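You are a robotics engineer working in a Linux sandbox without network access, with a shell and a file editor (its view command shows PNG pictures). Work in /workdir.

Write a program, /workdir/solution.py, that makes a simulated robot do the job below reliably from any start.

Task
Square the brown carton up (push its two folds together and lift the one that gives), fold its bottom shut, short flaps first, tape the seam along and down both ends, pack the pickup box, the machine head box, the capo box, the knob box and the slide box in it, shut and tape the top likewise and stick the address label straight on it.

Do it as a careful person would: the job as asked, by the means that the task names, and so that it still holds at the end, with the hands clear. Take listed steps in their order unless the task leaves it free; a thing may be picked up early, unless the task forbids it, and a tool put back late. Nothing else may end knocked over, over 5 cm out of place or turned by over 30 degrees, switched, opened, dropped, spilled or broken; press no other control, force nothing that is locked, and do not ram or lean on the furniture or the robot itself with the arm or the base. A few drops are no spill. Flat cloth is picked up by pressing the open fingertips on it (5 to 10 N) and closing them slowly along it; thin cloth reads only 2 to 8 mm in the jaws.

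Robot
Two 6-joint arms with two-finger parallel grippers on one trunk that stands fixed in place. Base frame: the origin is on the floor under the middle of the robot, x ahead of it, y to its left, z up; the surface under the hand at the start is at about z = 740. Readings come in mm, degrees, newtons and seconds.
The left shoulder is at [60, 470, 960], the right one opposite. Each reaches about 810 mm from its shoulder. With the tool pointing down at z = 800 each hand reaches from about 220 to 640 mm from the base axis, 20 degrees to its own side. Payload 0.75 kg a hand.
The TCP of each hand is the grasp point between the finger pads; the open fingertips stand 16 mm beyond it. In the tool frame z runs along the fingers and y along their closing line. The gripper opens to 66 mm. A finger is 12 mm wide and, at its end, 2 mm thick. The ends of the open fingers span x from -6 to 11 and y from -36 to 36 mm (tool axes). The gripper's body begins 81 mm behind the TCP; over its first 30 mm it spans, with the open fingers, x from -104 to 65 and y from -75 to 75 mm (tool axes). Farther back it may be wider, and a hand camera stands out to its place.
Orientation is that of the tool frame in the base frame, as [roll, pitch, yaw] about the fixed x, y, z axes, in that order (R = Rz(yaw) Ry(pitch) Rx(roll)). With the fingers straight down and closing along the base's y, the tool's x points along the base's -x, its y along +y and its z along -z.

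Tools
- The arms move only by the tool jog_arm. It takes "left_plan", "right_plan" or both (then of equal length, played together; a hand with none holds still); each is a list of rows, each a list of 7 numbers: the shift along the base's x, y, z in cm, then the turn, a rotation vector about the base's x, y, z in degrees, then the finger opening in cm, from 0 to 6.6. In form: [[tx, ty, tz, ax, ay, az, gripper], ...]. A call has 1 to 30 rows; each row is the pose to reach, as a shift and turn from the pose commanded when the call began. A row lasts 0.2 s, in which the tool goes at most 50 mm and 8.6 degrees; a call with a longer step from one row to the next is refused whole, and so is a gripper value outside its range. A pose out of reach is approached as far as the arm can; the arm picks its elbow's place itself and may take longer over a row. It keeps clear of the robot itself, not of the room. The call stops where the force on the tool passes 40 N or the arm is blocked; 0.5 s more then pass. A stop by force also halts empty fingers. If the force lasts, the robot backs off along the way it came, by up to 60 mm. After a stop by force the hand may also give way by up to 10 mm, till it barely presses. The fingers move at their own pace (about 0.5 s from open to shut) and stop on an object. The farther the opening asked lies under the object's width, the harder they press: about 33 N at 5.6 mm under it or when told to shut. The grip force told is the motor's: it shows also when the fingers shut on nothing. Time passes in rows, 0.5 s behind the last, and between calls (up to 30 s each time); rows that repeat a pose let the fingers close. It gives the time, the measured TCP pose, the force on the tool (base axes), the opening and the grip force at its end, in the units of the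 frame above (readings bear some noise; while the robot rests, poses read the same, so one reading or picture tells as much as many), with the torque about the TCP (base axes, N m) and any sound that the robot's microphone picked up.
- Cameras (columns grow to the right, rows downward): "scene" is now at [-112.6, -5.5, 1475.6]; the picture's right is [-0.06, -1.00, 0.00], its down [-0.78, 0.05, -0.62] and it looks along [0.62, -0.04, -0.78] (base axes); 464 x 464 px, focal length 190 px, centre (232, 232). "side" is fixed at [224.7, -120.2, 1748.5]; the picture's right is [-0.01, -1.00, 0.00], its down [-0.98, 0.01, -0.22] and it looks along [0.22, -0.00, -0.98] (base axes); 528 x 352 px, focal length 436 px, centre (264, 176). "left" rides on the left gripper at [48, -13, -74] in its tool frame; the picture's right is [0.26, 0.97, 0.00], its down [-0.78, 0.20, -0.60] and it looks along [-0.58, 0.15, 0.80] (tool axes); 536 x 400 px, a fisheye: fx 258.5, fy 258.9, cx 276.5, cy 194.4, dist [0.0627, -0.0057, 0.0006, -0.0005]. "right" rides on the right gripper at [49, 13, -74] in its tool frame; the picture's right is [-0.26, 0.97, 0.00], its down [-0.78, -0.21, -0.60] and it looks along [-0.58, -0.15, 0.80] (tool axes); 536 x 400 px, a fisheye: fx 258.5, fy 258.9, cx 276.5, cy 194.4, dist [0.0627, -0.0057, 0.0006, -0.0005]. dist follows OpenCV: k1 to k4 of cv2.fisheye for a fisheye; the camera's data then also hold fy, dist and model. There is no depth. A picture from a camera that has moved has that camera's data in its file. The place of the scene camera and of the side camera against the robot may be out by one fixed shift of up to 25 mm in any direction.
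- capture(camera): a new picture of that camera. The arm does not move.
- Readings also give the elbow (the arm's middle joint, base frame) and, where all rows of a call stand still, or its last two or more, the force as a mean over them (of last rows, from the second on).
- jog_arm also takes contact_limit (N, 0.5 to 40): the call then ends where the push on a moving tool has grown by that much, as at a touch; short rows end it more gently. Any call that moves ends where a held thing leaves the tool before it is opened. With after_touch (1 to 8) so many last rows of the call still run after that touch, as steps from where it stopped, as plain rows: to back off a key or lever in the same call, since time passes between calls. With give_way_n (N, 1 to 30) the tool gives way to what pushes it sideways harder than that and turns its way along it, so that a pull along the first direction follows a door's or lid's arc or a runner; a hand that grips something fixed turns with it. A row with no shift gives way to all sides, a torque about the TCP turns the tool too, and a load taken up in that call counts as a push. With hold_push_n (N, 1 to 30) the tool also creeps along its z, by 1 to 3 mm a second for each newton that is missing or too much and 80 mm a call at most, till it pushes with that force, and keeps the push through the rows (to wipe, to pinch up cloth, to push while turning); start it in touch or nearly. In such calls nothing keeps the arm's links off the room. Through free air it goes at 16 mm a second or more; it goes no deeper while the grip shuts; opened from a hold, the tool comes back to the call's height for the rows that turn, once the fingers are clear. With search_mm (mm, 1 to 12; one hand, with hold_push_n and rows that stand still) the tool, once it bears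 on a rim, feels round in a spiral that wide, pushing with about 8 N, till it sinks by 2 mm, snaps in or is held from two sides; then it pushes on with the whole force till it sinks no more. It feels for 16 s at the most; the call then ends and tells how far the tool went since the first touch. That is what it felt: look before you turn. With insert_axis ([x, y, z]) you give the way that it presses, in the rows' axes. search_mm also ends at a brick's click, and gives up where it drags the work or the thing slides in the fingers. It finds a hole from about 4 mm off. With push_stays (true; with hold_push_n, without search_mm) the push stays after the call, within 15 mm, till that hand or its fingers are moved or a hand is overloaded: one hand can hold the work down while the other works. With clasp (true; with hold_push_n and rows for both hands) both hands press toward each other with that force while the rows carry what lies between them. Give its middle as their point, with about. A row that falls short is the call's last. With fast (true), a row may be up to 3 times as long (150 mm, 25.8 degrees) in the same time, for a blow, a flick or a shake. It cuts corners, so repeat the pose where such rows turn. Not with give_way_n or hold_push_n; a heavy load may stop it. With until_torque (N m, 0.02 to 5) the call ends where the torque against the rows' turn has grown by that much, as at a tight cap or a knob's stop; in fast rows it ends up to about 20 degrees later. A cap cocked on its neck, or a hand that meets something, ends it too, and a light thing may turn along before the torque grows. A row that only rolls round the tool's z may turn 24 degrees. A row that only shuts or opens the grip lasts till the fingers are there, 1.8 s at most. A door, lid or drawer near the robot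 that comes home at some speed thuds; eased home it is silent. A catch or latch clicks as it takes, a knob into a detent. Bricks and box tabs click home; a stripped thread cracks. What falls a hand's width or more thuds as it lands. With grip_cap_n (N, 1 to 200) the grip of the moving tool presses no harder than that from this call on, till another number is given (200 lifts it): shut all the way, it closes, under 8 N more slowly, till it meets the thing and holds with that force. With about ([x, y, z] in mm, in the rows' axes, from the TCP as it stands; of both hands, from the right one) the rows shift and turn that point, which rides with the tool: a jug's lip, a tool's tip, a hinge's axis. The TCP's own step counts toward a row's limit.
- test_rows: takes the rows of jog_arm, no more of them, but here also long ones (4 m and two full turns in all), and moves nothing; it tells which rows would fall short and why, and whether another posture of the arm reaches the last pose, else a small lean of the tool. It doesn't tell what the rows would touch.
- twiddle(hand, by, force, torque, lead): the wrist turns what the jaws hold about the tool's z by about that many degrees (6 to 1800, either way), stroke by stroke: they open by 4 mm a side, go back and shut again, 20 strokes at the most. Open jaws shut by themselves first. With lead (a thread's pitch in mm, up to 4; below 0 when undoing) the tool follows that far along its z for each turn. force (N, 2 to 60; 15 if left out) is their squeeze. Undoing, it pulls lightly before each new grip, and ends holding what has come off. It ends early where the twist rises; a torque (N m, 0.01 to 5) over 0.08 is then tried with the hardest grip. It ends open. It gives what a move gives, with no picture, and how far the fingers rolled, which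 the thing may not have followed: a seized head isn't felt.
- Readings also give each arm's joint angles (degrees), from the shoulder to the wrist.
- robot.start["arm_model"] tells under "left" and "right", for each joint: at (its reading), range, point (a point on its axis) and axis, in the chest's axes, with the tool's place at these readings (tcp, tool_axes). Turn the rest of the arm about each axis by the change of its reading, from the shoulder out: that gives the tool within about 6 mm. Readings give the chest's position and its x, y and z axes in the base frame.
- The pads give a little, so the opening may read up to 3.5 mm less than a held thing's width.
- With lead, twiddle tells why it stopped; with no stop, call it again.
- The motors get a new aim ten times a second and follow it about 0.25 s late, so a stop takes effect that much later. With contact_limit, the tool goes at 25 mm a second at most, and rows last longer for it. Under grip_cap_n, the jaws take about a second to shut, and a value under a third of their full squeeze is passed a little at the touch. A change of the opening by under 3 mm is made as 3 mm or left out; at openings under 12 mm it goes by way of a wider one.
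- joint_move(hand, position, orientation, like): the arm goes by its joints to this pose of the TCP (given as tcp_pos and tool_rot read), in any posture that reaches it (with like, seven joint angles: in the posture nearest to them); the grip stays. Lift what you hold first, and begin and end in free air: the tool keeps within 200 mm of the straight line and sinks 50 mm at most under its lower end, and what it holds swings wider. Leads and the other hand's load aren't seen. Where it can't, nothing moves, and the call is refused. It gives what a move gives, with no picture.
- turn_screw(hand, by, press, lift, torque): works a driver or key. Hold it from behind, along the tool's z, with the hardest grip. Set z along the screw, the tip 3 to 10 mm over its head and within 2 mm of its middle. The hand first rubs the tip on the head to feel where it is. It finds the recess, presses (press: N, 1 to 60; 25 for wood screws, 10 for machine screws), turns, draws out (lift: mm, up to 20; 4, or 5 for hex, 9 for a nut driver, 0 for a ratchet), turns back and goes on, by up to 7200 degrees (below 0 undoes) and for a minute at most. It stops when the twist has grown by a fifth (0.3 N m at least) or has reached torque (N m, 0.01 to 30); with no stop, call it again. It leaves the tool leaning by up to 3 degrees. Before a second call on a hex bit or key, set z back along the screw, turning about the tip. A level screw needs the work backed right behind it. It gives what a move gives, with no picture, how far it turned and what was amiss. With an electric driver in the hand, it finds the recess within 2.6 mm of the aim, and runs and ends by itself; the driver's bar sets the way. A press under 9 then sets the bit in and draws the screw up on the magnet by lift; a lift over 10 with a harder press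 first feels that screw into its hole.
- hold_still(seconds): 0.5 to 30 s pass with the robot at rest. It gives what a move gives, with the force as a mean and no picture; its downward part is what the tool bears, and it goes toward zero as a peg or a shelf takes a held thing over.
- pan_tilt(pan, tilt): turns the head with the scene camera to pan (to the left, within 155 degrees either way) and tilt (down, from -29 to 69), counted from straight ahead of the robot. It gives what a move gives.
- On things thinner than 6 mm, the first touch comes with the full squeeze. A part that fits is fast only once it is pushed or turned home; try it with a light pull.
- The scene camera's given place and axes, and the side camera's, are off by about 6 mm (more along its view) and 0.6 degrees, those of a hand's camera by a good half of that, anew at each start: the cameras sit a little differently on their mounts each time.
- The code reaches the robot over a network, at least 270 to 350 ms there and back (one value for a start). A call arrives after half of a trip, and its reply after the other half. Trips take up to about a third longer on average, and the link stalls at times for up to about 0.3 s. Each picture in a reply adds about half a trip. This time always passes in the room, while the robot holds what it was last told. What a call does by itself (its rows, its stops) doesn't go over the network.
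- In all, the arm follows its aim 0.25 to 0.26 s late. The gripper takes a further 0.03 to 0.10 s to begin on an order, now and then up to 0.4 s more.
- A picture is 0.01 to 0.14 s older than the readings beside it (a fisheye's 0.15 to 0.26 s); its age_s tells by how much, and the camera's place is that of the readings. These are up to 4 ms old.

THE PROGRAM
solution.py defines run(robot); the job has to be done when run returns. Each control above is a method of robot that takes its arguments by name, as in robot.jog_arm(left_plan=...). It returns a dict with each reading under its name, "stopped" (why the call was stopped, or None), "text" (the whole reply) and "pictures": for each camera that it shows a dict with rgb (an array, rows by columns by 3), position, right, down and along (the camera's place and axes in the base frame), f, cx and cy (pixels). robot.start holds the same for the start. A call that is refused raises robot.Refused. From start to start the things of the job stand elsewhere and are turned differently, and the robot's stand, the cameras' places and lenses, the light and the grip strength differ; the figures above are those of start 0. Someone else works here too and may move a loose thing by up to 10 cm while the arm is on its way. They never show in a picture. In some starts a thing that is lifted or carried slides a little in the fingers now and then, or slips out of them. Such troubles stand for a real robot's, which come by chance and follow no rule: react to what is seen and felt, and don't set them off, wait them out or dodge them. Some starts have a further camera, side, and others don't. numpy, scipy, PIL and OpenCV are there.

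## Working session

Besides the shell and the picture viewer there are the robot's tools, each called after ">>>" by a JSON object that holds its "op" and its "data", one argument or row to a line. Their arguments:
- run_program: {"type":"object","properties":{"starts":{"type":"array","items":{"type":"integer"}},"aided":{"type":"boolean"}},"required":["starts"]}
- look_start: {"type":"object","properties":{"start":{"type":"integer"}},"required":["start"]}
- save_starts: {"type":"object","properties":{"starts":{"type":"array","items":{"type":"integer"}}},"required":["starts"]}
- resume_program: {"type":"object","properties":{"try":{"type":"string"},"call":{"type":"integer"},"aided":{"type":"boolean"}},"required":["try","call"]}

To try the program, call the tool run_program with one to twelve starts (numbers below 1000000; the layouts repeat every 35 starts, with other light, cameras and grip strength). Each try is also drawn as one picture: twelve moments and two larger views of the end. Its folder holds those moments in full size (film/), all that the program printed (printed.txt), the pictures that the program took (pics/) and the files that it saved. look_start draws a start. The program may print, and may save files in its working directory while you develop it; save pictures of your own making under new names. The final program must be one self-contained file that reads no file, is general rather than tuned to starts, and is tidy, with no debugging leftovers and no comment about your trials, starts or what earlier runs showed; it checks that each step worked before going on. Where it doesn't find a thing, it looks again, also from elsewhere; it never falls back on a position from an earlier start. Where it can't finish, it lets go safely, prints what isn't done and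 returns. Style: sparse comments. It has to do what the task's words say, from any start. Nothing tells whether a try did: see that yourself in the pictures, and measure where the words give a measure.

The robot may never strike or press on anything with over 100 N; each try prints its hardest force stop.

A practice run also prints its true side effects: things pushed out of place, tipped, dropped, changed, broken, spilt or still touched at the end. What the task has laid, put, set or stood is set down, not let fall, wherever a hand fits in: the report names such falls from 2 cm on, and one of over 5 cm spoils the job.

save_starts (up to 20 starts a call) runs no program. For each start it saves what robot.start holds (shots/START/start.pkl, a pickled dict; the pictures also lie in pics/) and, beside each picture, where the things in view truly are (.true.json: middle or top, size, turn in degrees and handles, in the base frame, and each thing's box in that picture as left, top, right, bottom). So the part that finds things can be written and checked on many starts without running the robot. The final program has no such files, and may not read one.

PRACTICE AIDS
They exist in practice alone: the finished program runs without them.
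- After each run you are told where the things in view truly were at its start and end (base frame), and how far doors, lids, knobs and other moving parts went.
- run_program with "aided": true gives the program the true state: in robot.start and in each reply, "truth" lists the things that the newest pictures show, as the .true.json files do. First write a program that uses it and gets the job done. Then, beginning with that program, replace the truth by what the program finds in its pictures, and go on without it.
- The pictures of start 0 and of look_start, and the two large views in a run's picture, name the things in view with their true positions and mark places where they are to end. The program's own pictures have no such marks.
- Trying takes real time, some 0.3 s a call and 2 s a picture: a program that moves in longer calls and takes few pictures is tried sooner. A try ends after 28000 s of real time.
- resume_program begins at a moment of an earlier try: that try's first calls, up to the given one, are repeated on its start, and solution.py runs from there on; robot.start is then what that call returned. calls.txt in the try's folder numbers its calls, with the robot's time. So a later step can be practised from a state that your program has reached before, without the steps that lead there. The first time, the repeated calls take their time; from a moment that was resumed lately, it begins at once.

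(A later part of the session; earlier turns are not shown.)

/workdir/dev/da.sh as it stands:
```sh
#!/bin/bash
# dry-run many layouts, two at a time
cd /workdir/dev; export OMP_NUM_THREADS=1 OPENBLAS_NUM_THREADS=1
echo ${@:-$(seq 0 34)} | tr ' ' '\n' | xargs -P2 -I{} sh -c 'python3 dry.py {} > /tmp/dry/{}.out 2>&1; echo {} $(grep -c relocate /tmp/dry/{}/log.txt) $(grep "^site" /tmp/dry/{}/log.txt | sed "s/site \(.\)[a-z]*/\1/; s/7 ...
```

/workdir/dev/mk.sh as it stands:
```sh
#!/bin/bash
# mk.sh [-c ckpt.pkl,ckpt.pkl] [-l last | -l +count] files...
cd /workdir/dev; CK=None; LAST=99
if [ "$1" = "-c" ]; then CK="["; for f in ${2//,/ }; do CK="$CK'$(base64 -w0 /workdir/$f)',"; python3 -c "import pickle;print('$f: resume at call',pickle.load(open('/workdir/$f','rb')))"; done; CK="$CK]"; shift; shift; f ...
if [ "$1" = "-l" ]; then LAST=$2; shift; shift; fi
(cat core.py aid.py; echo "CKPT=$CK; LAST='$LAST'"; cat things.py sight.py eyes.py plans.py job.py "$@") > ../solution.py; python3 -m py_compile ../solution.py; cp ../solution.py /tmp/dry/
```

View /workdir/v/a.png

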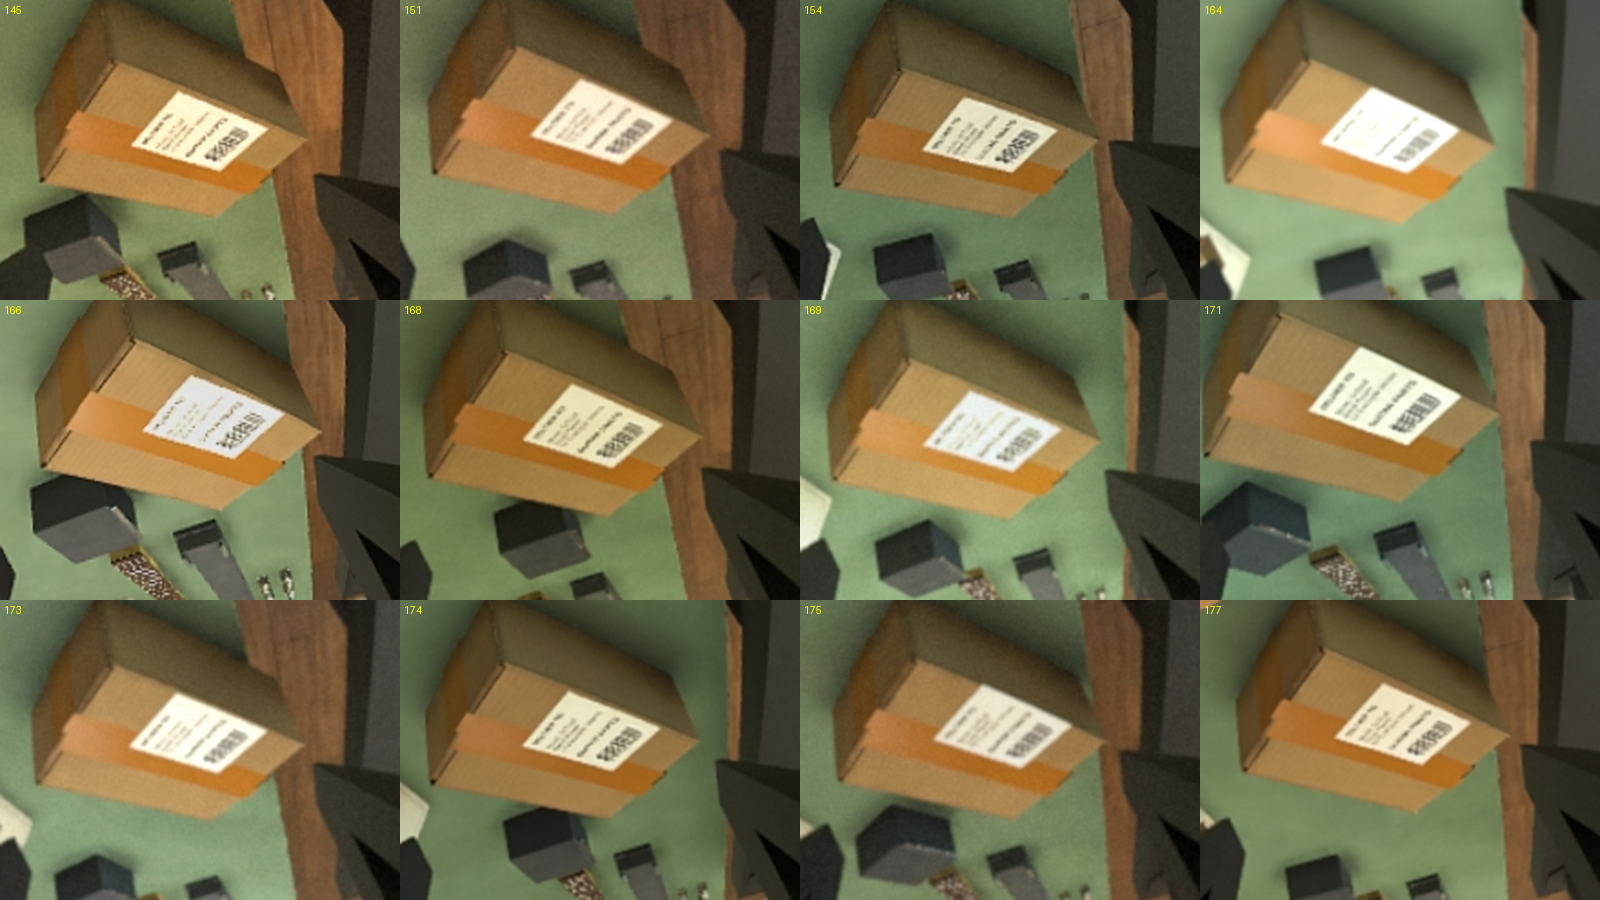

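```bash
cd /workdir && bash dev/mk.sh stub.py | tail -2; timeout 300 bash dev/da.sh 2 24 2>&1 | tail -8
```

```text
24 10 s 15 [ 378 -182 ] -52 100 l 11 [ 452 -170 ] -66 89 f 74 [390 20 ] -96 49 dry ok, clock 1404
2 9 s 15 [ 378 -182 ] -52 82 l 12 [ 452 -170 ] -66 72 f 52 [410 20 ] -96 83 dry ok, clock 1385
```

>>> {"op": "run_program", "data": {
  "starts": [178,179,180,181,182,183,184,185,186,187,188,212],
  "aided": true
}}

```text
start 178: the program ran to its end; ended at 1960 s after 1129 calls; force stops 0; side effects: none; picture: runs/120_start178/film.png
truly, at the start (base frame, mm): pickup box middle [332.0, 25.0, 759.0], turned -36.0 degrees; brown carton inside top [384.0, -295.0, 823.0], turned -90.0 degrees; machine head box middle [425.0, 101.0, 756.0], turned 89.0 degrees; capo box middle [350.0, -109.0, 753.0], turned -120.0 degrees; knob box middle [346.0, 160.0, 754.0], turned 94.0 degrees; slide box middle [463.0, -110.0, 756.0], turned 166.0 degrees; address label middle [527.0, 24.0, 815.0], turned -93.0 degrees; brown carton left bottom flap middle [340.0, -256.0, 748.0], turned to 0.0 degrees (shut 90.0, open 0.0); brown carton front bottom flap middle [337.0, -296.0, 742.0], turned to 0.0 degrees (shut 90.0, open 0.0); brown carton left wall middle [428.0, -255.0, 748.0], turned to 2.0 degrees (shut 90.0, open 0.0); brown carton back bottom flap middle [338.0, -456.0, 751.0], turned to 0.0 degrees (shut 90.0, open 0.0); brown carton back wall middle [429.0, -455.0, 751.0], turned to 178.0 degrees (shut 90.0, open 0.0); brown carton left top flap middle [515.0, -254.0, 748.0], turned to 0.0 degrees (shut 90.0, open 0.0); brown carton front top flap middle [519.0, -294.0, 742.0], turned to 0.0 degrees (shut 90.0, open 0.0);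 label feeder middle [553.0, 22.0, 777.0], turned -93.0 degrees; brown carton back top flap middle [521.0, -454.0, 751.0], turned to 0.0 degrees (shut 90.0, open 0.0)
truly, at the end (base frame, mm): brown carton middle [433.0, -129.0, 792.0], turned -52.0 degrees; address label middle [337.0, -210.0, 845.0], turned -140.0 degrees; brown carton right top flap middle [419.0, -247.0, 839.0], turned to 89.9 degrees (shut 90.0, open 0.0); brown carton left top flap middle [322.0, -117.0, 839.0], turned to 89.9 degrees (shut 90.0, open 0.0); brown carton back top flap middle [340.0, -210.0, 843.0], turned to 90.2 degrees (shut 90.0, open 0.0); brown carton left wall middle [295.0, -86.0, 792.0], turned to 87.6 degrees (shut 90.0, open 0.0); brown carton right wall middle [445.0, -278.0, 792.0], turned to 87.6 degrees (shut 90.0, open 0.0); label feeder middle [553.0, 22.0, 777.0], turned -93.0 degrees; brown carton back wall middle [308.0, -235.0, 792.0], turned to 92.4 degrees (shut 90.0, open 0.0); brown carton front top flap middle [401.0, -154.0, 843.0], turned to 90.1 degrees (shut 90.0, open 0.0); red tape gun middle [531.0, -687.0, 769.0], turned 27.0 degrees
truly, parts that move: brown carton left bottom flap turns from 90 (shut) to 0 (open) degrees: 0 at the start, 0 to 98.2 on the way, 89.7 at the end; brown carton front bottom flap turns from 90 (shut) to 0 (open) degrees: 0 at the start, -2.8 to 90.3 on the way, 90 at the end; brown carton left wall turns from 90 (shut) to 0 (open) degrees: 2 at the start, 2 to 92.9 on the way, 87.6 at the end; brown carton back bottom flap turns from 90 (shut) to 0 (open) degrees: 0 at the start, -2.1 to 90.3 on the way, 90 at the end; brown carton back wall turns from 90 (shut) to 0 (open) degrees: 178 at the start, 87.1 to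 178 on the way, 92.4 at the end; brown carton left top flap turns from 90 (shut) to 0 (open) degrees: 0 at the start, 0 to 93.5 on the way, 89.9 at the end; brown carton front top flap turns from 90 (shut) to 0 (open) degrees: 0 at the start, -41.3 to 90.3 on the way, 90.1 at the end; brown carton back top flap turns from 90 (shut) to 0 (open) degrees: 0 at the start, -36.9 to 90.3 on the way, 90.2 at the end

start 179: the program ran to its end; ended at 1742 s after 973 calls; force stops 0; side effects: none; picture: runs/120_start179/film.png
truly, at the start (base frame, mm): brown carton middle [480.0, -215.0, 742.0], turned -81.0 degrees; pickup box middle [352.0, 203.0, 759.0], turned 32.0 degrees; brown carton inside top [436.0, -222.0, 823.0], turned -81.0 degrees; machine head box middle [473.0, 198.0, 756.0], turned -23.0 degrees; capo box middle [355.0, 30.0, 753.0], turned -7.0 degrees; knob box middle [429.0, -33.0, 754.0], turned 178.0 degrees; slide box middle [665.0, -127.0, 756.0], turned -1.0 degrees; address label middle [584.0, 133.0, 815.0], turned -90.0 degrees; brown carton front bottom flap middle [390.0, -229.0, 742.0], turned to 0.0 degrees (shut 90.0, open 0.0); brown carton left bottom flap middle [388.0, -189.0, 748.0], turned to 0.0 degrees (shut 90.0, open 0.0); brown carton back bottom flap middle [415.0, -387.0, 751.0], turned to 0.0 degrees (shut 90.0, open 0.0); brown carton left wall middle [474.0, -175.0, 748.0], turned to 2.0 degrees (shut 90.0, open 0.0); brown carton back wall middle [505.0, -373.0, 751.0], turned to 178.0 degrees (shut 90.0, open 0.0); brown carton front top flap middle [571.0, -201.0, 742.0], turned to 0.0 degrees (shut 90.0, open 0.0); brown carton left top flap middle [561.0, -162.0, 748.0], turned to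 0.0 degrees (shut 90.0, open 0.0); brown carton back top flap middle [595.0, -359.0, 751.0], turned to 0.0 degrees (shut 90.0, open 0.0)
truly, at the end (base frame, mm): brown carton middle [429.0, -131.0, 792.0], turned -51.0 degrees; pickup box middle [401.0, -228.0, 766.0], turned -51.0 degrees; brown carton inside top [366.0, -183.0, 748.0], turned -51.0 degrees; machine head box middle [331.0, -138.0, 763.0], turned 129.0 degrees; capo box middle [330.0, -139.0, 792.0], turned -51.0 degrees; knob box middle [335.0, -144.0, 819.0], turned 129.0 degrees; slide box middle [432.0, -42.0, 756.0], turned 175.0 degrees; address label middle [584.0, 133.0, 815.0], turned -90.0 degrees; brown carton left top flap middle [291.0, -91.0, 880.0], turned to 0.0 degrees (shut 90.0, open 0.0); brown carton front top flap middle [437.0, -125.0, 883.0], turned to -13.5 degrees (shut 90.0, open 0.0); brown carton left wall middle [291.0, -91.0, 792.0], turned to 87.6 degrees (shut 90.0, open 0.0); brown carton left bottom flap middle [318.0, -121.0, 745.0], turned to 89.7 degrees (shut 90.0, open 0.0); brown carton front bottom flap middle [398.0, -157.0, 742.0], turned to 90.0 degrees (shut 90.0, open 0.0); label feeder middle [610.0, 133.0, 777.0], turned -90.0 degrees; brown carton back bottom flap middle [338.0, -214.0, 742.0], turned to 90.0 degrees (shut 90.0, open 0.0); brown carton back wall middle [306.0, -239.0, 792.0], turned to 92.4 degrees (shut 90.0, open 0.0)
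truly, parts that move: brown carton front bottom flap turns from 90 (shut) to 0 (open) degrees: 0 at the start, -3.9 to 90.4 on the way, 90 at the end; brown carton left bottom flap turns from 90 (shut) to 0 (open) degrees: 0 at the start, -0.2 to 93.4 on the way, 89.7 at the end; brown carton back bottom flap turns from 90 (shut) to 0 (open) degrees: 0 at the start, -1.8 to 90.3 on the way, 90 at the end; brown carton left wall turns from 90 (shut) to 0 (open) degrees: 2 at the start, 2 to 92.3 on the way, 87.6 at the end; brown carton back wall turns from 90 (shut) to 0 (open) degrees: 178 at the start, 87.7 to 178 on the way, 92.4 at the end; brown carton front top flap turns from 90 (shut) to 0 (open) degrees: 0 at the start, -42.7 to 4.5 on the way, -13.5 at the end; brown carton left top flap turns from 90 (shut) to 0 (open) degrees: 0 at the start, 0 to 0 on the way, 0 at the end; brown carton back top flap turns from 90 (shut) to 0 (open) degrees: 0 at the start, -39.9 to 4.7 on the way, -17.4 at the end
trying again: stopped in row 30 (left hand): the held thing left the tool; the commanded pose is now the measured one
trying again: the slide box has slipped out
TROUBLE 9 the slide box is out of reach

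start 180: the program ran to its end; ended at 2030 s after 1120 calls; force stops 0; side effects: none; picture: runs/120_start180/film.png
truly, at the start (base frame, mm): pickup box middle [329.0, 28.0, 759.0], turned -58.0 degrees; brown carton inside top [415.0, -280.0, 823.0], turned -90.0 degrees; machine head box middle [469.0, 115.0, 756.0], turned -24.0 degrees; capo box middle [329.0, -99.0, 753.0], turned -145.0 degrees; knob box middle [475.0, -88.0, 754.0], turned 3.0 degrees; slide box middle [638.0, -185.0, 756.0], turned 67.0 degrees; address label middle [570.0, 20.0, 815.0], turned -90.0 degrees; brown carton front bottom flap middle [369.0, -280.0, 742.0], turned to 0.0 degrees (shut 90.0, open 0.0); brown carton left bottom flap middle [373.0, -240.0, 748.0], turned to 0.0 degrees (shut 90.0, open 0.0); brown carton left wall middle [460.0, -240.0, 748.0], turned to 2.0 degrees (shut 90.0, open 0.0); brown carton back bottom flap middle [369.0, -440.0, 751.0], turned to 0.0 degrees (shut 90.0, open 0.0); brown carton back wall middle [460.0, -440.0, 751.0], turned to 178.0 degrees (shut 90.0, open 0.0); brown carton front top flap middle [551.0, -280.0, 742.0], turned to 0.0 degrees (shut 90.0, open 0.0); brown carton left top flap middle [547.0, -240.0, 748.0], turned to 0.0 degrees (shut 90.0, open 0.0); brown carton back top flap middle [551.0, -440.0, 751.0], turned to 0.0 degrees (shut 90.0, open 0.0); label feeder middle [596.0, 20.0, 777.0], turned -90.0 degrees
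truly, at the end (base frame, mm): brown carton middle [453.0, -122.0, 792.0], turned -53.0 degrees; address label middle [361.0, -200.0, 845.0], turned -140.0 degrees; brown carton left top flap middle [342.0, -108.0, 839.0], turned to 89.9 degrees (shut 90.0, open 0.0); brown carton right top flap middle [438.0, -239.0, 839.0], turned to 89.9 degrees (shut 90.0, open 0.0); brown carton left wall middle [316.0, -77.0, 792.0], turned to 87.6 degrees (shut 90.0, open 0.0); brown carton back top flap middle [359.0, -201.0, 843.0], turned to 90.2 degrees (shut 90.0, open 0.0); brown carton front top flap middle [421.0, -146.0, 843.0], turned to 90.1 degrees (shut 90.0, open 0.0); brown carton right wall middle [464.0, -271.0, 792.0], turned to 87.6 degrees (shut 90.0, open 0.0); brown carton back wall middle [327.0, -225.0, 792.0], turned to 92.4 degrees (shut 90.0, open 0.0); label feeder middle [596.0, 20.0, 777.0], turned -90.0 degrees; red tape gun middle [496.0, -709.0, 769.0], turned 12.0 degrees
truly, parts that move: brown carton front bottom flap turns from 90 (shut) to 0 (open) degrees: 0 at the start, -3 to 90.3 on the way, 90 at the end; brown carton left bottom flap turns from 90 (shut) to 0 (open) degrees: 0 at the start, 0 to 91.4 on the way, 89.7 at the end; brown carton left wall turns from 90 (shut) to 0 (open) degrees: 2 at the start, 2 to 91 on the way, 87.6 at the end; brown carton back bottom flap turns from 90 (shut) to 0 (open) degrees: 0 at the start, -1.7 to 90.3 on the way, 90 at the end; brown carton back wall turns from 90 (shut) to 0 (open) degrees: 178 at the start, 89 to 178 on the way, 92.4 at the end; brown carton front top flap turns from 90 (shut) to 0 (open) degrees: 0 at the start, -41.3 to 90.3 on the way, 90.1 at the end; brown carton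 left top flap turns from 90 (shut) to 0 (open) degrees: 0 at the start, 0 to 93.5 on the way, 89.9 at the end; brown carton back top flap turns from 90 (shut) to 0 (open) degrees: 0 at the start, -37.3 to 90.4 on the way, 90.2 at the end
trying again: stopped in row 16 (right hand): the held thing left the tool; the commanded pose is now the measured one
trying again: stopped in row 5 (right hand): the held thing left the tool; the commanded pose is now the measured one
trying again: the machine head box has slipped out

start 181: the program ran to its end; ended at 1268 s after 597 calls; force stops 0; side effects: none; picture: runs/120_start181/film.png
truly, at the start (base frame, mm): pickup box middle [347.0, 170.0, 759.0], turned 134.0 degrees; brown carton inside top [455.0, -326.0, 823.0], turned -78.0 degrees; machine head box middle [464.0, 0.0, 756.0], turned -170.0 degrees; capo box middle [384.0, -96.0, 753.0], turned -2.0 degrees; knob box middle [505.0, -86.0, 754.0], turned 161.0 degrees; slide box middle [605.0, -95.0, 756.0], turned 0.0 degrees; address label middle [594.0, 35.0, 815.0], turned -79.0 degrees; machine head middle [404.0, 588.0, 765.0], turned 0.0 degrees; machine head middle [348.0, 588.0, 765.0], turned 0.0 degrees; machine head middle [404.0, 693.0, 765.0], turned 0.0 degrees; machine head middle [348.0, 693.0, 765.0], turned 0.0 degrees; brown carton left bottom flap middle [405.0, -296.0, 748.0], turned to 0.0 degrees (shut 90.0, open 0.0); brown carton front bottom flap middle [410.0, -336.0, 742.0], turned to 0.0 degrees (shut 90.0, open 0.0); bass neck middle [618.0, 568.0, 752.0], turned -90.0 degrees; brown carton left wall middle [491.0, -278.0, 748.0], turned to 2.0 degrees (shut 90.0, open 0.0); brown carton back bottom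 flap middle [443.0, -493.0, 751.0], turned to 0.0 degrees (shut 90.0, open 0.0)
truly, at the end (base frame, mm): brown carton middle [499.0, -317.0, 742.0], turned -78.0 degrees; pickup box middle [347.0, 170.0, 759.0], turned 134.0 degrees; brown carton inside top [455.0, -326.0, 823.0], turned -78.0 degrees; machine head box middle [438.0, 78.0, 756.0], turned 157.0 degrees; capo box middle [370.0, 263.0, 753.0], turned 120.0 degrees; knob box middle [388.0, 339.0, 754.0], turned -60.0 degrees; slide box middle [451.0, 145.0, 756.0], turned 61.0 degrees; address label middle [594.0, 35.0, 815.0], turned -79.0 degrees; brown carton back bottom flap middle [443.0, -493.0, 751.0], turned to 0.0 degrees (shut 90.0, open 0.0); brown carton front bottom flap middle [410.0, -336.0, 742.0], turned to 0.0 degrees (shut 90.0, open 0.0); brown carton back wall middle [533.0, -473.0, 751.0], turned to 178.0 degrees (shut 90.0, open 0.0); brown carton left bottom flap middle [405.0, -296.0, 748.0], turned to 0.0 degrees (shut 90.0, open 0.0); label feeder middle [619.0, 40.0, 777.0], turned -79.0 degrees; brown carton left wall middle [491.0, -278.0, 748.0], turned to 2.0 degrees (shut 90.0, open 0.0); brown carton back top flap middle [622.0, -454.0, 751.0], turned to 0.0 degrees (shut 90.0, open 0.0)
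truly, parts that move: brown carton left bottom flap turns from 90 (shut) to 0 (open) degrees: 0 at the start, 0 to 0 on the way, 0 at the end; brown carton front bottom flap turns from 90 (shut) to 0 (open) degrees: 0 at the start, 0 to 0 on the way, 0 at the end; brown carton left wall turns from 90 (shut) to 0 (open) degrees: 2 at the start, 2 to 2 on the way, 2 at the end; brown carton back bottom flap turns from 90 (shut) to 0 (open) degrees: 0 at the start, 0 to 0 on the way, 0 at the end; brown carton back wall turns from 90 (shut) to 0 (open) degrees: 178 at the start, 178 to 178 on the way, 178 at the end; brown carton left top flap turns from 90 (shut) to 0 (open) degrees: 0 at the start, 0 to 0 on the way, 0 at the end; brown carton front top flap turns from 90 (shut) to 0 (open) degrees: 0 at the start, 0 to 0 on the way, 0 at the end; brown carton back top flap turns from 90 (shut) to 0 (open) degrees: 0 at the start, 0 to 0 on the way, 0 at the end
trying again: the pickup box isn't to be seen
TROUBLE 1 the boxes are in the carton's way

start 182: the program ran to its end; ended at 2129 s after 1146 calls; force stops 0; side effects: none; picture: runs/120_start182/film.png
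truly, at the start (base frame, mm): pickup box middle [345.0, 184.0, 759.0], turned 51.0 degrees; brown carton inside top [427.0, -250.0, 823.0], turned -93.0 degrees; machine head box middle [454.0, 183.0, 756.0], turned -62.0 degrees; capo box middle [620.0, -61.0, 753.0], turned -89.0 degrees; knob box middle [467.0, -40.0, 754.0], turned 110.0 degrees; slide box middle [431.0, 64.0, 756.0], turned 58.0 degrees; address label middle [597.0, 100.0, 815.0], turned -106.0 degrees; brown carton front bottom flap middle [380.0, -248.0, 742.0], turned to 0.0 degrees (shut 90.0, open 0.0); brown carton left bottom flap middle [386.0, -208.0, 748.0], turned to 0.0 degrees (shut 90.0, open 0.0); brown carton left wall middle [473.0, -212.0, 748.0], turned to 2.0 degrees (shut 90.0, open 0.0); brown carton back bottom flap middle [372.0, -407.0, 751.0], turned to 0.0 degrees (shut 90.0, open 0.0); brown carton back wall middle [463.0, -412.0, 751.0], turned to 178.0 degrees (shut 90.0, open 0.0); brown carton left top flap middle [561.0, -217.0, 748.0], turned to 0.0 degrees (shut 90.0, open 0.0); brown carton front top flap middle [563.0, -257.0, 742.0], turned to 0.0 degrees (shut 90.0, open 0.0); brown carton back top flap middle [554.0, -417.0, 751.0], turned to 0.0 degrees (shut 90.0, open 0.0)
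truly, at the end (base frame, mm): brown carton middle [436.0, -125.0, 792.0], turned -52.0 degrees; address label middle [340.0, -206.0, 845.0], turned -142.0 degrees; brown carton right top flap middle [422.0, -243.0, 839.0], turned to 89.9 degrees (shut 90.0, open 0.0); brown carton left top flap middle [325.0, -113.0, 839.0], turned to 89.9 degrees (shut 90.0, open 0.0); brown carton back top flap middle [343.0, -206.0, 843.0], turned to 90.2 degrees (shut 90.0, open 0.0); brown carton left wall middle [298.0, -82.0, 792.0], turned to 87.6 degrees (shut 90.0, open 0.0); brown carton right wall middle [448.0, -275.0, 792.0], turned to 87.6 degrees (shut 90.0, open 0.0); brown carton back wall middle [310.0, -231.0, 792.0], turned to 92.4 degrees (shut 90.0, open 0.0); brown carton front top flap middle [404.0, -150.0, 843.0], turned to 90.1 degrees (shut 90.0, open 0.0); label feeder middle [622.0, 93.0, 777.0], turned -106.0 degrees; red tape gun middle [504.0, -663.0, 769.0], turned -14.0 degrees
truly, parts that move: brown carton front bottom flap turns from 90 (shut) to 0 (open) degrees: 0 at the start, -3 to 90.4 on the way, 90 at the end; brown carton left bottom flap turns from 90 (shut) to 0 (open) degrees: 0 at the start, 0 to 94.2 on the way, 89.7 at the end; brown carton left wall turns from 90 (shut) to 0 (open) degrees: 2 at the start, 2 to 91.6 on the way, 87.6 at the end; brown carton back bottom flap turns from 90 (shut) to 0 (open) degrees: 0 at the start, -1.6 to 90.3 on the way, 90 at the end; brown carton back wall turns from 90 (shut) to 0 (open) degrees: 178 at the start, 88.4 to 178 on the way, 92.4 at the end; brown carton left top flap turns from 90 (shut) to 0 (open) degrees: 0 at the start, 0 to 93.3 on the way, 89.9 at the end; brown carton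 front top flap turns from 90 (shut) to 0 (open) degrees: 0 at the start, -47.4 to 90.3 on the way, 90.1 at the end; brown carton back top flap turns from 90 (shut) to 0 (open) degrees: 0 at the start, -34.6 to 90.5 on the way, 90.2 at the end
trying again: stopped in row 5 (left hand): the held thing left the tool; the commanded pose is now the measured one
trying again: the pickup box has slipped out
trying again: stopped in row 5 (left hand): the held thing left the tool; the commanded pose is now the measured one
trying again: the pickup box has slipped out

start 183: the program ran to its end; ended at 2077 s after 1130 calls; force stops 0; side effects: none; picture: runs/120_start183/film.png
truly, at the start (base frame, mm): brown carton middle [431.0, -95.0, 742.0], turned -79.0 degrees; pickup box middle [341.0, 294.0, 759.0], turned -59.0 degrees; brown carton inside top [388.0, -104.0, 823.0], turned -79.0 degrees; machine head box middle [438.0, 252.0, 756.0], turned -81.0 degrees; capo box middle [321.0, 92.0, 753.0], turned 88.0 degrees; knob box middle [442.0, 117.0, 754.0], turned 174.0 degrees; slide box middle [591.0, 121.0, 756.0], turned 82.0 degrees; address label middle [547.0, 245.0, 815.0], turned -81.0 degrees; brown carton left bottom flap middle [338.0, -73.0, 748.0], turned to 0.0 degrees (shut 90.0, open 0.0); brown carton left wall middle [423.0, -56.0, 748.0], turned to 2.0 degrees (shut 90.0, open 0.0); brown carton front bottom flap middle [342.0, -113.0, 742.0], turned to 0.0 degrees (shut 90.0, open 0.0); label feeder middle [573.0, 249.0, 777.0], turned -81.0 degrees; brown carton left top flap middle [509.0, -38.0, 748.0], turned to 0.0 degrees (shut 90.0, open 0.0); brown carton front top flap middle [521.0, -77.0, 742.0], turned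 to 0.0 degrees (shut 90.0, open 0.0); brown carton back bottom flap middle [374.0, -270.0, 751.0], turned to 0.0 degrees (shut 90.0, open 0.0); brown carton back wall middle [463.0, -252.0, 751.0], turned to 178.0 degrees (shut 90.0, open 0.0)
truly, at the end (base frame, mm): brown carton middle [450.0, -111.0, 792.0], turned -51.0 degrees; address label middle [358.0, -190.0, 845.0], turned -140.0 degrees; brown carton left top flap middle [338.0, -101.0, 839.0], turned to 89.9 degrees (shut 90.0, open 0.0); brown carton left wall middle [312.0, -70.0, 792.0], turned to 87.6 degrees (shut 90.0, open 0.0); brown carton right top flap middle [438.0, -229.0, 839.0], turned to 89.9 degrees (shut 90.0, open 0.0); label feeder middle [573.0, 249.0, 777.0], turned -81.0 degrees; brown carton front top flap middle [418.0, -137.0, 843.0], turned to 90.1 degrees (shut 90.0, open 0.0); brown carton back top flap middle [358.0, -193.0, 843.0], turned to 90.2 degrees (shut 90.0, open 0.0); brown carton right wall middle [465.0, -260.0, 792.0], turned to 87.6 degrees (shut 90.0, open 0.0); brown carton back wall middle [327.0, -219.0, 792.0], turned to 92.4 degrees (shut 90.0, open 0.0); red tape gun middle [562.0, -476.0, 769.0], turned 9.0 degrees
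truly, parts that move: brown carton left bottom flap turns from 90 (shut) to 0 (open) degrees: 0 at the start, 0 to 101 on the way, 89.7 at the end; brown carton left wall turns from 90 (shut) to 0 (open) degrees: 2 at the start, 2 to 91.6 on the way, 87.6 at the end; brown carton front bottom flap turns from 90 (shut) to 0 (open) degrees: 0 at the start, -3.8 to 90.3 on the way, 90 at the end; brown carton left top flap turns from 90 (shut) to 0 (open) degrees: 0 at the start, 0 to 90.8 on the way, 89.9 at the end; brown carton front top flap turns from 90 (shut) to 0 (open) degrees: 0 at the start, -37.5 to 90.3 on the way, 90.1 at the end; brown carton back bottom flap turns from 90 (shut) to 0 (open) degrees: 0 at the start, -2.4 to 90.3 on the way, 90 at the end; brown carton back wall turns from 90 (shut) to 0 (open) degrees: 178 at the start, 88.4 to 178 on the way, 92.4 at the end; brown carton back top flap turns from 90 (shut) to 0 (open) degrees: 0 at the start, -48.6 to 90.4 on the way, 90.2 at the end

start 184: the program ran to its end; ended at 1284 s after 708 calls; force stops 0; side effects: pc tuners on the floor; pc tuners was dropped, not set down; picture: runs/120_start184/film.png
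truly, at the start (base frame, mm): pickup box middle [430.0, -12.0, 759.0], turned -89.0 degrees; brown carton inside top [452.0, -271.0, 823.0], turned -91.0 degrees; machine head box middle [414.0, 126.0, 756.0], turned 20.0 degrees; capo box middle [323.0, -82.0, 753.0], turned -87.0 degrees; knob box middle [507.0, -63.0, 754.0], turned -145.0 degrees; slide box middle [606.0, -99.0, 756.0], turned 149.0 degrees; address label middle [607.0, 31.0, 815.0], turned -86.0 degrees; machine head middle [404.0, 588.0, 765.0], turned 0.0 degrees; machine head middle [348.0, 588.0, 765.0], turned 0.0 degrees; machine head middle [404.0, 693.0, 765.0], turned 0.0 degrees; machine head middle [348.0, 693.0, 765.0], turned 0.0 degrees; bass neck middle [618.0, 568.0, 752.0], turned -90.0 degrees; brown carton back bottom flap middle [403.0, -431.0, 751.0], turned to 0.0 degrees (shut 90.0, open 0.0); brown carton front bottom flap middle [405.0, -271.0, 742.0], turned to 0.0 degrees (shut 90.0, open 0.0); brown carton back wall middle [494.0, -432.0, 751.0], turned to 178.0 degrees (shut 90.0, open 0.0); brown carton left bottom flap middle [410.0, -231.0, 748.0], turned to 0.0 degrees (shut 90.0, open 0.0)
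truly, at the end (base frame, mm): brown carton middle [436.0, -137.0, 792.0], turned -52.0 degrees; pickup box middle [410.0, -232.0, 766.0], turned 128.0 degrees; brown carton inside top [372.0, -187.0, 748.0], turned -52.0 degrees; machine head box middle [203.0, 172.0, 26.0], turned 127.0 degrees; capo box middle [419.0, 174.0, 753.0], turned 119.0 degrees; knob box middle [350.0, 178.0, 754.0], turned -121.0 degrees; slide box middle [482.0, 100.0, 756.0], turned -121.0 degrees; address label middle [607.0, 31.0, 815.0], turned -86.0 degrees; brown carton left top flap middle [299.0, -93.0, 880.0], turned to 0.0 degrees (shut 90.0, open 0.0); brown carton left wall middle [299.0, -93.0, 792.0], turned to 88.0 degrees (shut 90.0, open 0.0); brown carton front top flap middle [445.0, -130.0, 882.0], turned to -16.0 degrees (shut 90.0, open 0.0); brown carton back top flap middle [301.0, -248.0, 882.0], turned to -16.4 degrees (shut 90.0, open 0.0); brown carton left bottom flap middle [325.0, -124.0, 745.0], turned to 89.7 degrees (shut 90.0, open 0.0); brown carton back wall middle [310.0, -241.0, 792.0], turned to 92.0 degrees (shut 90.0, open 0.0); brown carton front bottom flap middle [404.0, -162.0, 742.0], turned to 90.0 degrees (shut 90.0, open 0.0); brown carton back bottom flap middle [342.0, -216.0, 742.0], turned to 90.0 degrees (shut 90.0, open 0.0)
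truly, parts that move: brown carton back bottom flap turns from 90 (shut) to 0 (open) degrees: 0 at the start, -2.4 to 90.3 on the way, 90 at the end; brown carton front bottom flap turns from 90 (shut) to 0 (open) degrees: 0 at the start, -3 to 90.3 on the way, 90 at the end; brown carton back wall turns from 90 (shut) to 0 (open) degrees: 178 at the start, 88.1 to 178 on the way, 92 at the end; brown carton left bottom flap turns from 90 (shut) to 0 (open) degrees: 0 at the start, 0 to 92.1 on the way, 89.7 at the end; brown carton left wall turns from 90 (shut) to 0 (open) degrees: 2 at the start, 2 to 91.9 on the way, 88 at the end; brown carton back top flap turns from 90 (shut) to 0 (open) degrees: 0 at the start, -38 to 4.3 on the way, -16.4 at the end; brown carton front top flap turns from 90 (shut) to 0 (open) degrees: 0 at the start, -37.3 to 10.1 on the way, -16 at the end; brown carton left top flap turns from 90 (shut) to 0 (open) degrees: 0 at the start, 0 to 0 on the way, 0 at the end
trying again: stopped in row 6 (right hand): the held thing left the tool; the commanded pose is now the measured one
trying again: the machine head box has slipped out
TROUBLE 9 the machine head box is out of reach

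start 185: the program ran to its end; ended at 2141 s after 1134 calls; force stops 8, the hardest at 50 N; side effects: none; picture: runs/120_start185/film.png
truly, at the start (base frame, mm): brown carton middle [444.0, -293.0, 742.0], turned -87.0 degrees; pickup box middle [386.0, 151.0, 759.0], turned 47.0 degrees; brown carton inside top [400.0, -295.0, 823.0], turned -87.0 degrees; machine head box middle [495.0, 45.0, 756.0], turned -107.0 degrees; capo box middle [331.0, 5.0, 753.0], turned 132.0 degrees; knob box middle [433.0, -111.0, 754.0], turned 15.0 degrees; slide box middle [642.0, -175.0, 756.0], turned 131.0 degrees; address label middle [597.0, 43.0, 815.0], turned -101.0 degrees; brown carton back wall middle [453.0, -453.0, 751.0], turned to 178.0 degrees (shut 90.0, open 0.0); brown carton back bottom flap middle [362.0, -458.0, 751.0], turned to 0.0 degrees (shut 90.0, open 0.0); brown carton front bottom flap middle [353.0, -298.0, 742.0], turned to 0.0 degrees (shut 90.0, open 0.0); brown carton left wall middle [442.0, -253.0, 748.0], turned to 2.0 degrees (shut 90.0, open 0.0); brown carton left bottom flap middle [355.0, -258.0, 748.0], turned to 0.0 degrees (shut 90.0, open 0.0); brown carton back top flap middle [545.0, -447.0, 751.0], turned to 0.0 degrees (shut 90.0, open 0.0); brown carton front top flap middle [536.0, -288.0, 742.0], turned to 0.0 degrees (shut 90.0, open 0.0); brown carton left top flap middle [529.0, -248.0, 748.0], turned to 0.0 degrees (shut 90.0, open 0.0)
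truly, at the end (base frame, mm): brown carton middle [452.0, -128.0, 792.0], turned -50.0 degrees; pickup box middle [425.0, -220.0, 766.0], turned -49.0 degrees; brown carton inside top [389.0, -181.0, 748.0], turned -50.0 degrees; machine head box middle [357.0, -138.0, 763.0], turned 130.0 degrees; capo box middle [358.0, -139.0, 792.0], turned 129.0 degrees; knob box middle [359.0, -143.0, 819.0], turned 129.0 degrees; slide box middle [411.0, -203.0, 821.0], turned -54.0 degrees; address label middle [597.0, 43.0, 815.0], turned -101.0 degrees; brown carton left top flap middle [334.0, -114.0, 865.0], turned to 51.5 degrees (shut 90.0, open 0.0); brown carton front top flap middle [461.0, -121.0, 882.0], turned to -16.8 degrees (shut 90.0, open 0.0); brown carton right top flap middle [451.0, -255.0, 868.0], turned to 44.4 degrees (shut 90.0, open 0.0); brown carton left wall middle [313.0, -90.0, 792.0], turned to 87.7 degrees (shut 90.0, open 0.0); brown carton back top flap middle [322.0, -246.0, 882.0], turned to -15.9 degrees (shut 90.0, open 0.0); brown carton left bottom flap middle [340.0, -120.0, 745.0], turned to 89.7 degrees (shut 90.0, open 0.0); brown carton right wall middle [470.0, -277.0, 792.0], turned to 87.7 degrees (shut 90.0, open 0.0); brown carton back wall middle [331.0, -238.0, 792.0], turned to 92.3 degrees (shut 90.0, open 0.0)
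truly, parts that move: brown carton back wall turns from 90 (shut) to 0 (open) degrees: 178 at the start, 87.5 to 178 on the way, 92.3 at the end; brown carton back bottom flap turns from 90 (shut) to 0 (open) degrees: 0 at the start, -2 to 90.3 on the way, 90 at the end; brown carton front bottom flap turns from 90 (shut) to 0 (open) degrees: 0 at the start, -2.8 to 90.4 on the way, 89.9 at the end; brown carton left wall turns from 90 (shut) to 0 (open) degrees: 2 at the start, 2 to 92.5 on the way, 87.7 at the end; brown carton left bottom flap turns from 90 (shut) to 0 (open) degrees: 0 at the start, 0 to 92.6 on the way, 89.7 at the end; brown carton back top flap turns from 90 (shut) to 0 (open) degrees: 0 at the start, -37.2 to 3.3 on the way, -15.9 at the end; brown carton front top flap turns from 90 (shut) to 0 (open) degrees: 0 at the start, -38.1 to 5.1 on the way, -16.8 at the end; brown carton left top flap turns from 90 (shut) to 0 (open) degrees: 0 at the start, 0 to 88.3 on the way, 51.5 at the end
trying again: stopped in row 21 (right hand): the held thing left the tool; the commanded pose is now the measured one
trying again: stopped in row 5 (right hand): the held thing left the tool; the commanded pose is now the measured one
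trying again: the slide box has slipped out
trying again: stopped in row 13 (right hand): the force on the tool passed its limit at 47 N (the readings are from after the stop); the commanded pose is now the measured one
trying again: stopped in row 13 (right hand): the force on the tool passed its limit at 49 N (the readings are from after the stop); the commanded pose is now the measured one
trying again: stopped in row 12 (right hand): the force on the tool passed its limit at 50 N (the readings are from after the stop); the commanded pose is now the measured one
trying again: stopped in row 13 (right hand): the force on the tool passed its limit at 50 N (the readings are from after the stop); the commanded pose is now the measured one
trying again: stopped in row 13 (right hand): the force on the tool passed its limit at 40 N (the readings are from after the stop); the commanded pose is now the measured one
trying again: stopped in row 13 (right hand): the force on the tool passed its limit at 40 N (the readings are from after the stop); the commanded pose is now the measured one
trying again: stopped in row 1 (right hand): the force on the tool passed its limit at 40 N (the readings are from after the stop); the commanded pose is now the measured one
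trying again: stopped in row 13 (right hand): the force on the tool passed its limit at 46 N (the readings are from after the stop); the commanded pose is now the measured one
TROUBLE 10 the flaps don't stay folded

start 186: the program ran to its end; ended at 1953 s after 1032 calls; force stops 0; side effects: none; picture: runs/120_start186/film.png
truly, at the start (base frame, mm): brown carton middle [397.0, -192.0, 742.0], turned -68.0 degrees; pickup box middle [425.0, 102.0, 759.0], turned -100.0 degrees; brown carton inside top [356.0, -209.0, 823.0], turned -68.0 degrees; machine head box middle [445.0, 238.0, 756.0], turned -155.0 degrees; capo box middle [347.0, 32.0, 753.0], turned -103.0 degrees; knob box middle [497.0, 52.0, 754.0], turned -84.0 degrees; slide box middle [626.0, -131.0, 756.0], turned 4.0 degrees; address label middle [578.0, 171.0, 815.0], turned -73.0 degrees; brown carton back wall middle [456.0, -341.0, 751.0], turned to 178.0 degrees (shut 90.0, open 0.0); brown carton back bottom flap middle [371.0, -374.0, 751.0], turned to 0.0 degrees (shut 90.0, open 0.0); brown carton front bottom flap middle [312.0, -226.0, 742.0], turned to 0.0 degrees (shut 90.0, open 0.0); brown carton left wall middle [382.0, -155.0, 748.0], turned to 2.0 degrees (shut 90.0, open 0.0); brown carton left bottom flap middle [301.0, -187.0, 748.0], turned to 0.0 degrees (shut 90.0, open 0.0); brown carton back top flap middle [541.0, -307.0, 751.0], turned to 0.0 degrees (shut 90.0, open 0.0); brown carton front top flap middle [482.0, -158.0, 742.0], turned to 0.0 degrees (shut 90.0, open 0.0); brown carton left top flap middle [463.0, -123.0, 748.0], turned to 0.0 degrees (shut 90.0, open 0.0)
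truly, at the end (base frame, mm): brown carton middle [459.0, -116.0, 792.0], turned -51.0 degrees; address label middle [365.0, -194.0, 845.0], turned -141.0 degrees; brown carton left top flap middle [348.0, -105.0, 839.0], turned to 89.9 degrees (shut 90.0, open 0.0); brown carton left wall middle [321.0, -75.0, 792.0], turned to 87.6 degrees (shut 90.0, open 0.0); brown carton right top flap middle [447.0, -234.0, 839.0], turned to 89.9 degrees (shut 90.0, open 0.0); red tape gun middle [518.0, -544.0, 769.0], turned 24.0 degrees; brown carton front top flap middle [427.0, -141.0, 843.0], turned to 90.1 degrees (shut 90.0, open 0.0); brown carton back top flap middle [368.0, -198.0, 843.0], turned to 90.2 degrees (shut 90.0, open 0.0); label feeder middle [603.0, 178.0, 777.0], turned -73.0 degrees; brown carton right wall middle [474.0, -264.0, 792.0], turned to 87.6 degrees (shut 90.0, open 0.0); brown carton back wall middle [336.0, -223.0, 792.0], turned to 92.4 degrees (shut 90.0, open 0.0)
truly, parts that move: brown carton back wall turns from 90 (shut) to 0 (open) degrees: 178 at the start, 88.2 to 178 on the way, 92.4 at the end; brown carton back bottom flap turns from 90 (shut) to 0 (open) degrees: 0 at the start, -3.4 to 90.3 on the way, 90 at the end; brown carton front bottom flap turns from 90 (shut) to 0 (open) degrees: 0 at the start, -3.7 to 90.3 on the way, 90 at the end; brown carton left wall turns from 90 (shut) to 0 (open) degrees: 2 at the start, 2 to 91.8 on the way, 87.6 at the end; brown carton left bottom flap turns from 90 (shut) to 0 (open) degrees: 0 at the start, 0 to 91.6 on the way, 89.7 at the end; brown carton back top flap turns from 90 (shut) to 0 (open) degrees: 0 at the start, -45 to 90.5 on the way, 90.2 at the end; brown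 carton front top flap turns from 90 (shut) to 0 (open) degrees: 0 at the start, -33.5 to 90.3 on the way, 90.1 at the end; brown carton left top flap turns from 90 (shut) to 0 (open) degrees: 0 at the start, 0 to 93.3 on the way, 89.9 at the end
trying again: the right arm finds no free way

start 187: the program ran to its end; ended at 1937 s after 1049 calls; force stops 0; side effects: none; picture: runs/120_start187/film.png
truly, at the start (base frame, mm): brown carton middle [386.0, -117.0, 742.0], turned -71.0 degrees; pickup box middle [283.0, 275.0, 759.0], turned -86.0 degrees; brown carton inside top [344.0, -132.0, 823.0], turned -71.0 degrees; machine head box middle [421.0, 298.0, 756.0], turned 48.0 degrees; capo box middle [388.0, 152.0, 753.0], turned 116.0 degrees; knob box middle [500.0, 97.0, 754.0], turned 130.0 degrees; slide box middle [589.0, 50.0, 756.0], turned 34.0 degrees; address label middle [528.0, 229.0, 815.0], turned -87.0 degrees; brown carton left bottom flap middle [290.0, -108.0, 748.0], turned to 0.0 degrees (shut 90.0, open 0.0); brown carton front bottom flap middle [300.0, -147.0, 742.0], turned to 0.0 degrees (shut 90.0, open 0.0); brown carton left wall middle [373.0, -79.0, 748.0], turned to 2.0 degrees (shut 90.0, open 0.0); brown carton back bottom flap middle [353.0, -298.0, 751.0], turned to 0.0 degrees (shut 90.0, open 0.0); brown carton back wall middle [439.0, -268.0, 751.0], turned to 178.0 degrees (shut 90.0, open 0.0); brown carton left top flap middle [455.0, -50.0, 748.0], turned to 0.0 degrees (shut 90.0, open 0.0); brown carton front top flap middle [472.0, -86.0, 742.0], turned to 0.0 degrees (shut 90.0, open 0.0); label feeder middle [554.0, 231.0, 777.0], turned -87.0 degrees
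truly, at the end (base frame, mm): brown carton middle [452.0, -120.0, 792.0], turned -54.0 degrees; address label middle [354.0, -194.0, 845.0], turned -144.0 degrees; brown carton left top flap middle [341.0, -104.0, 839.0], turned to 89.8 degrees (shut 90.0, open 0.0); label feeder middle [554.0, 231.0, 777.0], turned -87.0 degrees; brown carton left wall middle [316.0, -72.0, 792.0], turned to 87.6 degrees (shut 90.0, open 0.0); brown carton right top flap middle [433.0, -238.0, 839.0], turned to 89.8 degrees (shut 90.0, open 0.0); red tape gun middle [481.0, -509.0, 769.0], turned 3.0 degrees; brown carton back top flap middle [356.0, -197.0, 843.0], turned to 90.1 degrees (shut 90.0, open 0.0); brown carton front top flap middle [419.0, -144.0, 843.0], turned to 90.1 degrees (shut 90.0, open 0.0); brown carton right wall middle [458.0, -270.0, 792.0], turned to 87.6 degrees (shut 90.0, open 0.0); brown carton back wall middle [323.0, -221.0, 792.0], turned to 92.4 degrees (shut 90.0, open 0.0)
truly, parts that move: brown carton left bottom flap turns from 90 (shut) to 0 (open) degrees: 0 at the start, 0 to 95.7 on the way, 89.7 at the end; brown carton front bottom flap turns from 90 (shut) to 0 (open) degrees: 0 at the start, -3.7 to 90.3 on the way, 90 at the end; brown carton left wall turns from 90 (shut) to 0 (open) degrees: 2 at the start, 2 to 90.8 on the way, 87.6 at the end; brown carton back bottom flap turns from 90 (shut) to 0 (open) degrees: 0 at the start, -2.7 to 90.3 on the way, 90 at the end; brown carton back wall turns from 90 (shut) to 0 (open) degrees: 178 at the start, 89.2 to 178 on the way, 92.4 at the end; brown carton left top flap turns from 90 (shut) to 0 (open) degrees: 0 at the start, 0 to 90 on the way, 89.8 at the end; brown carton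 front top flap turns from 90 (shut) to 0 (open) degrees: 0 at the start, -40.2 to 90.3 on the way, 90.1 at the end; brown carton right bottom flap turns from 90 (shut) to 0 (open) degrees: -0 at the start, -0 to 90 on the way, 89.7 at the end
trying again: stopped in row 5 (right hand): the held thing left the tool; the commanded pose is now the measured one
trying again: the pickup box has slipped out

start 188: the program ran to its end; ended at 1968 s after 1030 calls; force stops 0; side effects: none; picture: runs/120_start188/film.png
truly, at the start (base frame, mm): pickup box middle [351.0, 77.0, 759.0], turned -50.0 degrees; brown carton inside top [425.0, -235.0, 823.0], turned -80.0 degrees; machine head box middle [483.0, 89.0, 756.0], turned 179.0 degrees; capo box middle [464.0, 222.0, 753.0], turned -45.0 degrees; knob box middle [445.0, -37.0, 754.0], turned 57.0 degrees; slide box middle [669.0, -123.0, 756.0], turned -25.0 degrees; address label middle [609.0, 91.0, 815.0], turned -121.0 degrees; brown carton left bottom flap middle [376.0, -202.0, 748.0], turned to 0.0 degrees (shut 90.0, open 0.0); brown carton front bottom flap middle [379.0, -242.0, 742.0], turned to 0.0 degrees (shut 90.0, open 0.0); brown carton left wall middle [462.0, -187.0, 748.0], turned to 2.0 degrees (shut 90.0, open 0.0); brown carton back bottom flap middle [406.0, -400.0, 751.0], turned to 0.0 degrees (shut 90.0, open 0.0); brown carton left top flap middle [548.0, -173.0, 748.0], turned to 0.0 degrees (shut 90.0, open 0.0); brown carton front top flap middle [559.0, -212.0, 742.0], turned to 0.0 degrees (shut 90.0, open 0.0); brown carton back wall middle [496.0, -385.0, 751.0], turned to 178.0 degrees (shut 90.0, open 0.0); label feeder middle [631.0, 78.0, 777.0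], turned -121.0 degrees
truly, at the end (base frame, mm): brown carton middle [450.0, -131.0, 792.0], turned -54.0 degrees; address label middle [351.0, -206.0, 845.0], turned -143.0 degrees; brown carton right top flap middle [432.0, -249.0, 839.0], turned to 90.0 degrees (shut 90.0, open 0.0); brown carton left top flap middle [339.0, -116.0, 839.0], turned to 90.0 degrees (shut 90.0, open 0.0); brown carton back top flap middle [355.0, -209.0, 843.0], turned to 90.2 degrees (shut 90.0, open 0.0); brown carton left wall middle [314.0, -84.0, 792.0], turned to 87.6 degrees (shut 90.0, open 0.0); brown carton right wall middle [457.0, -281.0, 792.0], turned to 87.6 degrees (shut 90.0, open 0.0); brown carton back wall middle [322.0, -233.0, 792.0], turned to 92.4 degrees (shut 90.0, open 0.0); brown carton front top flap middle [417.0, -155.0, 843.0], turned to 90.1 degrees (shut 90.0, open 0.0); red tape gun middle [503.0, -619.0, 769.0], turned -7.0 degrees; label feeder middle [631.0, 78.0, 777.0], turned -121.0 degrees
truly, parts that move: brown carton left bottom flap turns from 90 (shut) to 0 (open) degrees: 0 at the start, 0 to 92.2 on the way, 89.7 at the end; brown carton front bottom flap turns from 90 (shut) to 0 (open) degrees: 0 at the start, -2.9 to 90.3 on the way, 90 at the end; brown carton left wall turns from 90 (shut) to 0 (open) degrees: 2 at the start, 2 to 91.8 on the way, 87.6 at the end; brown carton back bottom flap turns from 90 (shut) to 0 (open) degrees: 0 at the start, -1.9 to 90.3 on the way, 90 at the end; brown carton left top flap turns from 90 (shut) to 0 (open) degrees: 0 at the start, 0 to 90.2 on the way, 90 at the end; brown carton front top flap turns from 90 (shut) to 0 (open) degrees: 0 at the start, -40 to 90.3 on the way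, 90.1 at the end; brown carton back wall turns from 90 (shut) to 0 (open) degrees: 178 at the start, 88.3 to 178 on the way, 92.4 at the end; brown carton back top flap turns from 90 (shut) to 0 (open) degrees: 0 at the start, -38 to 90.3 on the way, 90.2 at the end

start 212: the program ran to its end; ended at 2575 s after 1336 calls; force stops 1, the hardest at 40 N; side effects: knob box was let fall 4 cm into its place; picture: runs/120_start212/film.png
truly, at the start (base frame, mm): brown carton middle [412.0, -52.0, 742.0], turned -85.0 degrees; pickup box middle [314.0, 265.0, 759.0], turned -20.0 degrees; brown carton inside top [368.0, -56.0, 823.0], turned -85.0 degrees; machine head box middle [439.0, 281.0, 756.0], turned 37.0 degrees; capo box middle [366.0, 119.0, 753.0], turned 6.0 degrees; knob box middle [666.0, 139.0, 754.0], turned -137.0 degrees; slide box middle [536.0, 143.0, 756.0], turned -150.0 degrees; address label middle [584.0, 273.0, 815.0], turned -98.0 degrees; brown carton left bottom flap middle [322.0, -19.0, 748.0], turned to 0.0 degrees (shut 90.0, open 0.0); brown carton front bottom flap middle [321.0, -59.0, 742.0], turned to 0.0 degrees (shut 90.0, open 0.0); brown carton left wall middle [409.0, -12.0, 748.0], turned to 2.0 degrees (shut 90.0, open 0.0); brown carton left top flap middle [496.0, -5.0, 748.0], turned to 0.0 degrees (shut 90.0, open 0.0); brown carton front top flap middle [503.0, -45.0, 742.0], turned to 0.0 degrees (shut 90.0, open 0.0); brown carton back bottom flap middle [334.0, -219.0, 751.0], turned to 0.0 degrees (shut 90.0, open 0.0); brown carton back wall middle [425.0, -212.0, 751.0], turned to 178.0 degrees (shut 90.0, open 0.0); label feeder middle [609.0, 270.0, 777.0], turned -98.0 degrees
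truly, at the end (base frame, mm): brown carton middle [452.0, -117.0, 792.0], turned -55.0 degrees; address label middle [354.0, -191.0, 845.0], turned -145.0 degrees; red tape gun middle [411.0, -446.0, 769.0], turned 23.0 degrees; brown carton left top flap middle [342.0, -100.0, 839.0], turned to 89.9 degrees (shut 90.0, open 0.0); brown carton left wall middle [317.0, -67.0, 792.0], turned to 87.6 degrees (shut 90.0, open 0.0); brown carton right top flap middle [433.0, -234.0, 839.0], turned to 89.9 degrees (shut 90.0, open 0.0); brown carton back top flap middle [356.0, -193.0, 843.0], turned to 90.2 degrees (shut 90.0, open 0.0); brown carton front top flap middle [419.0, -141.0, 843.0], turned to 90.1 degrees (shut 90.0, open 0.0); brown carton right wall middle [457.0, -267.0, 792.0], turned to 87.6 degrees (shut 90.0, open 0.0); brown carton back wall middle [322.0, -217.0, 792.0], turned to 92.4 degrees (shut 90.0, open 0.0); label feeder middle [609.0, 270.0, 777.0], turned -97.0 degrees
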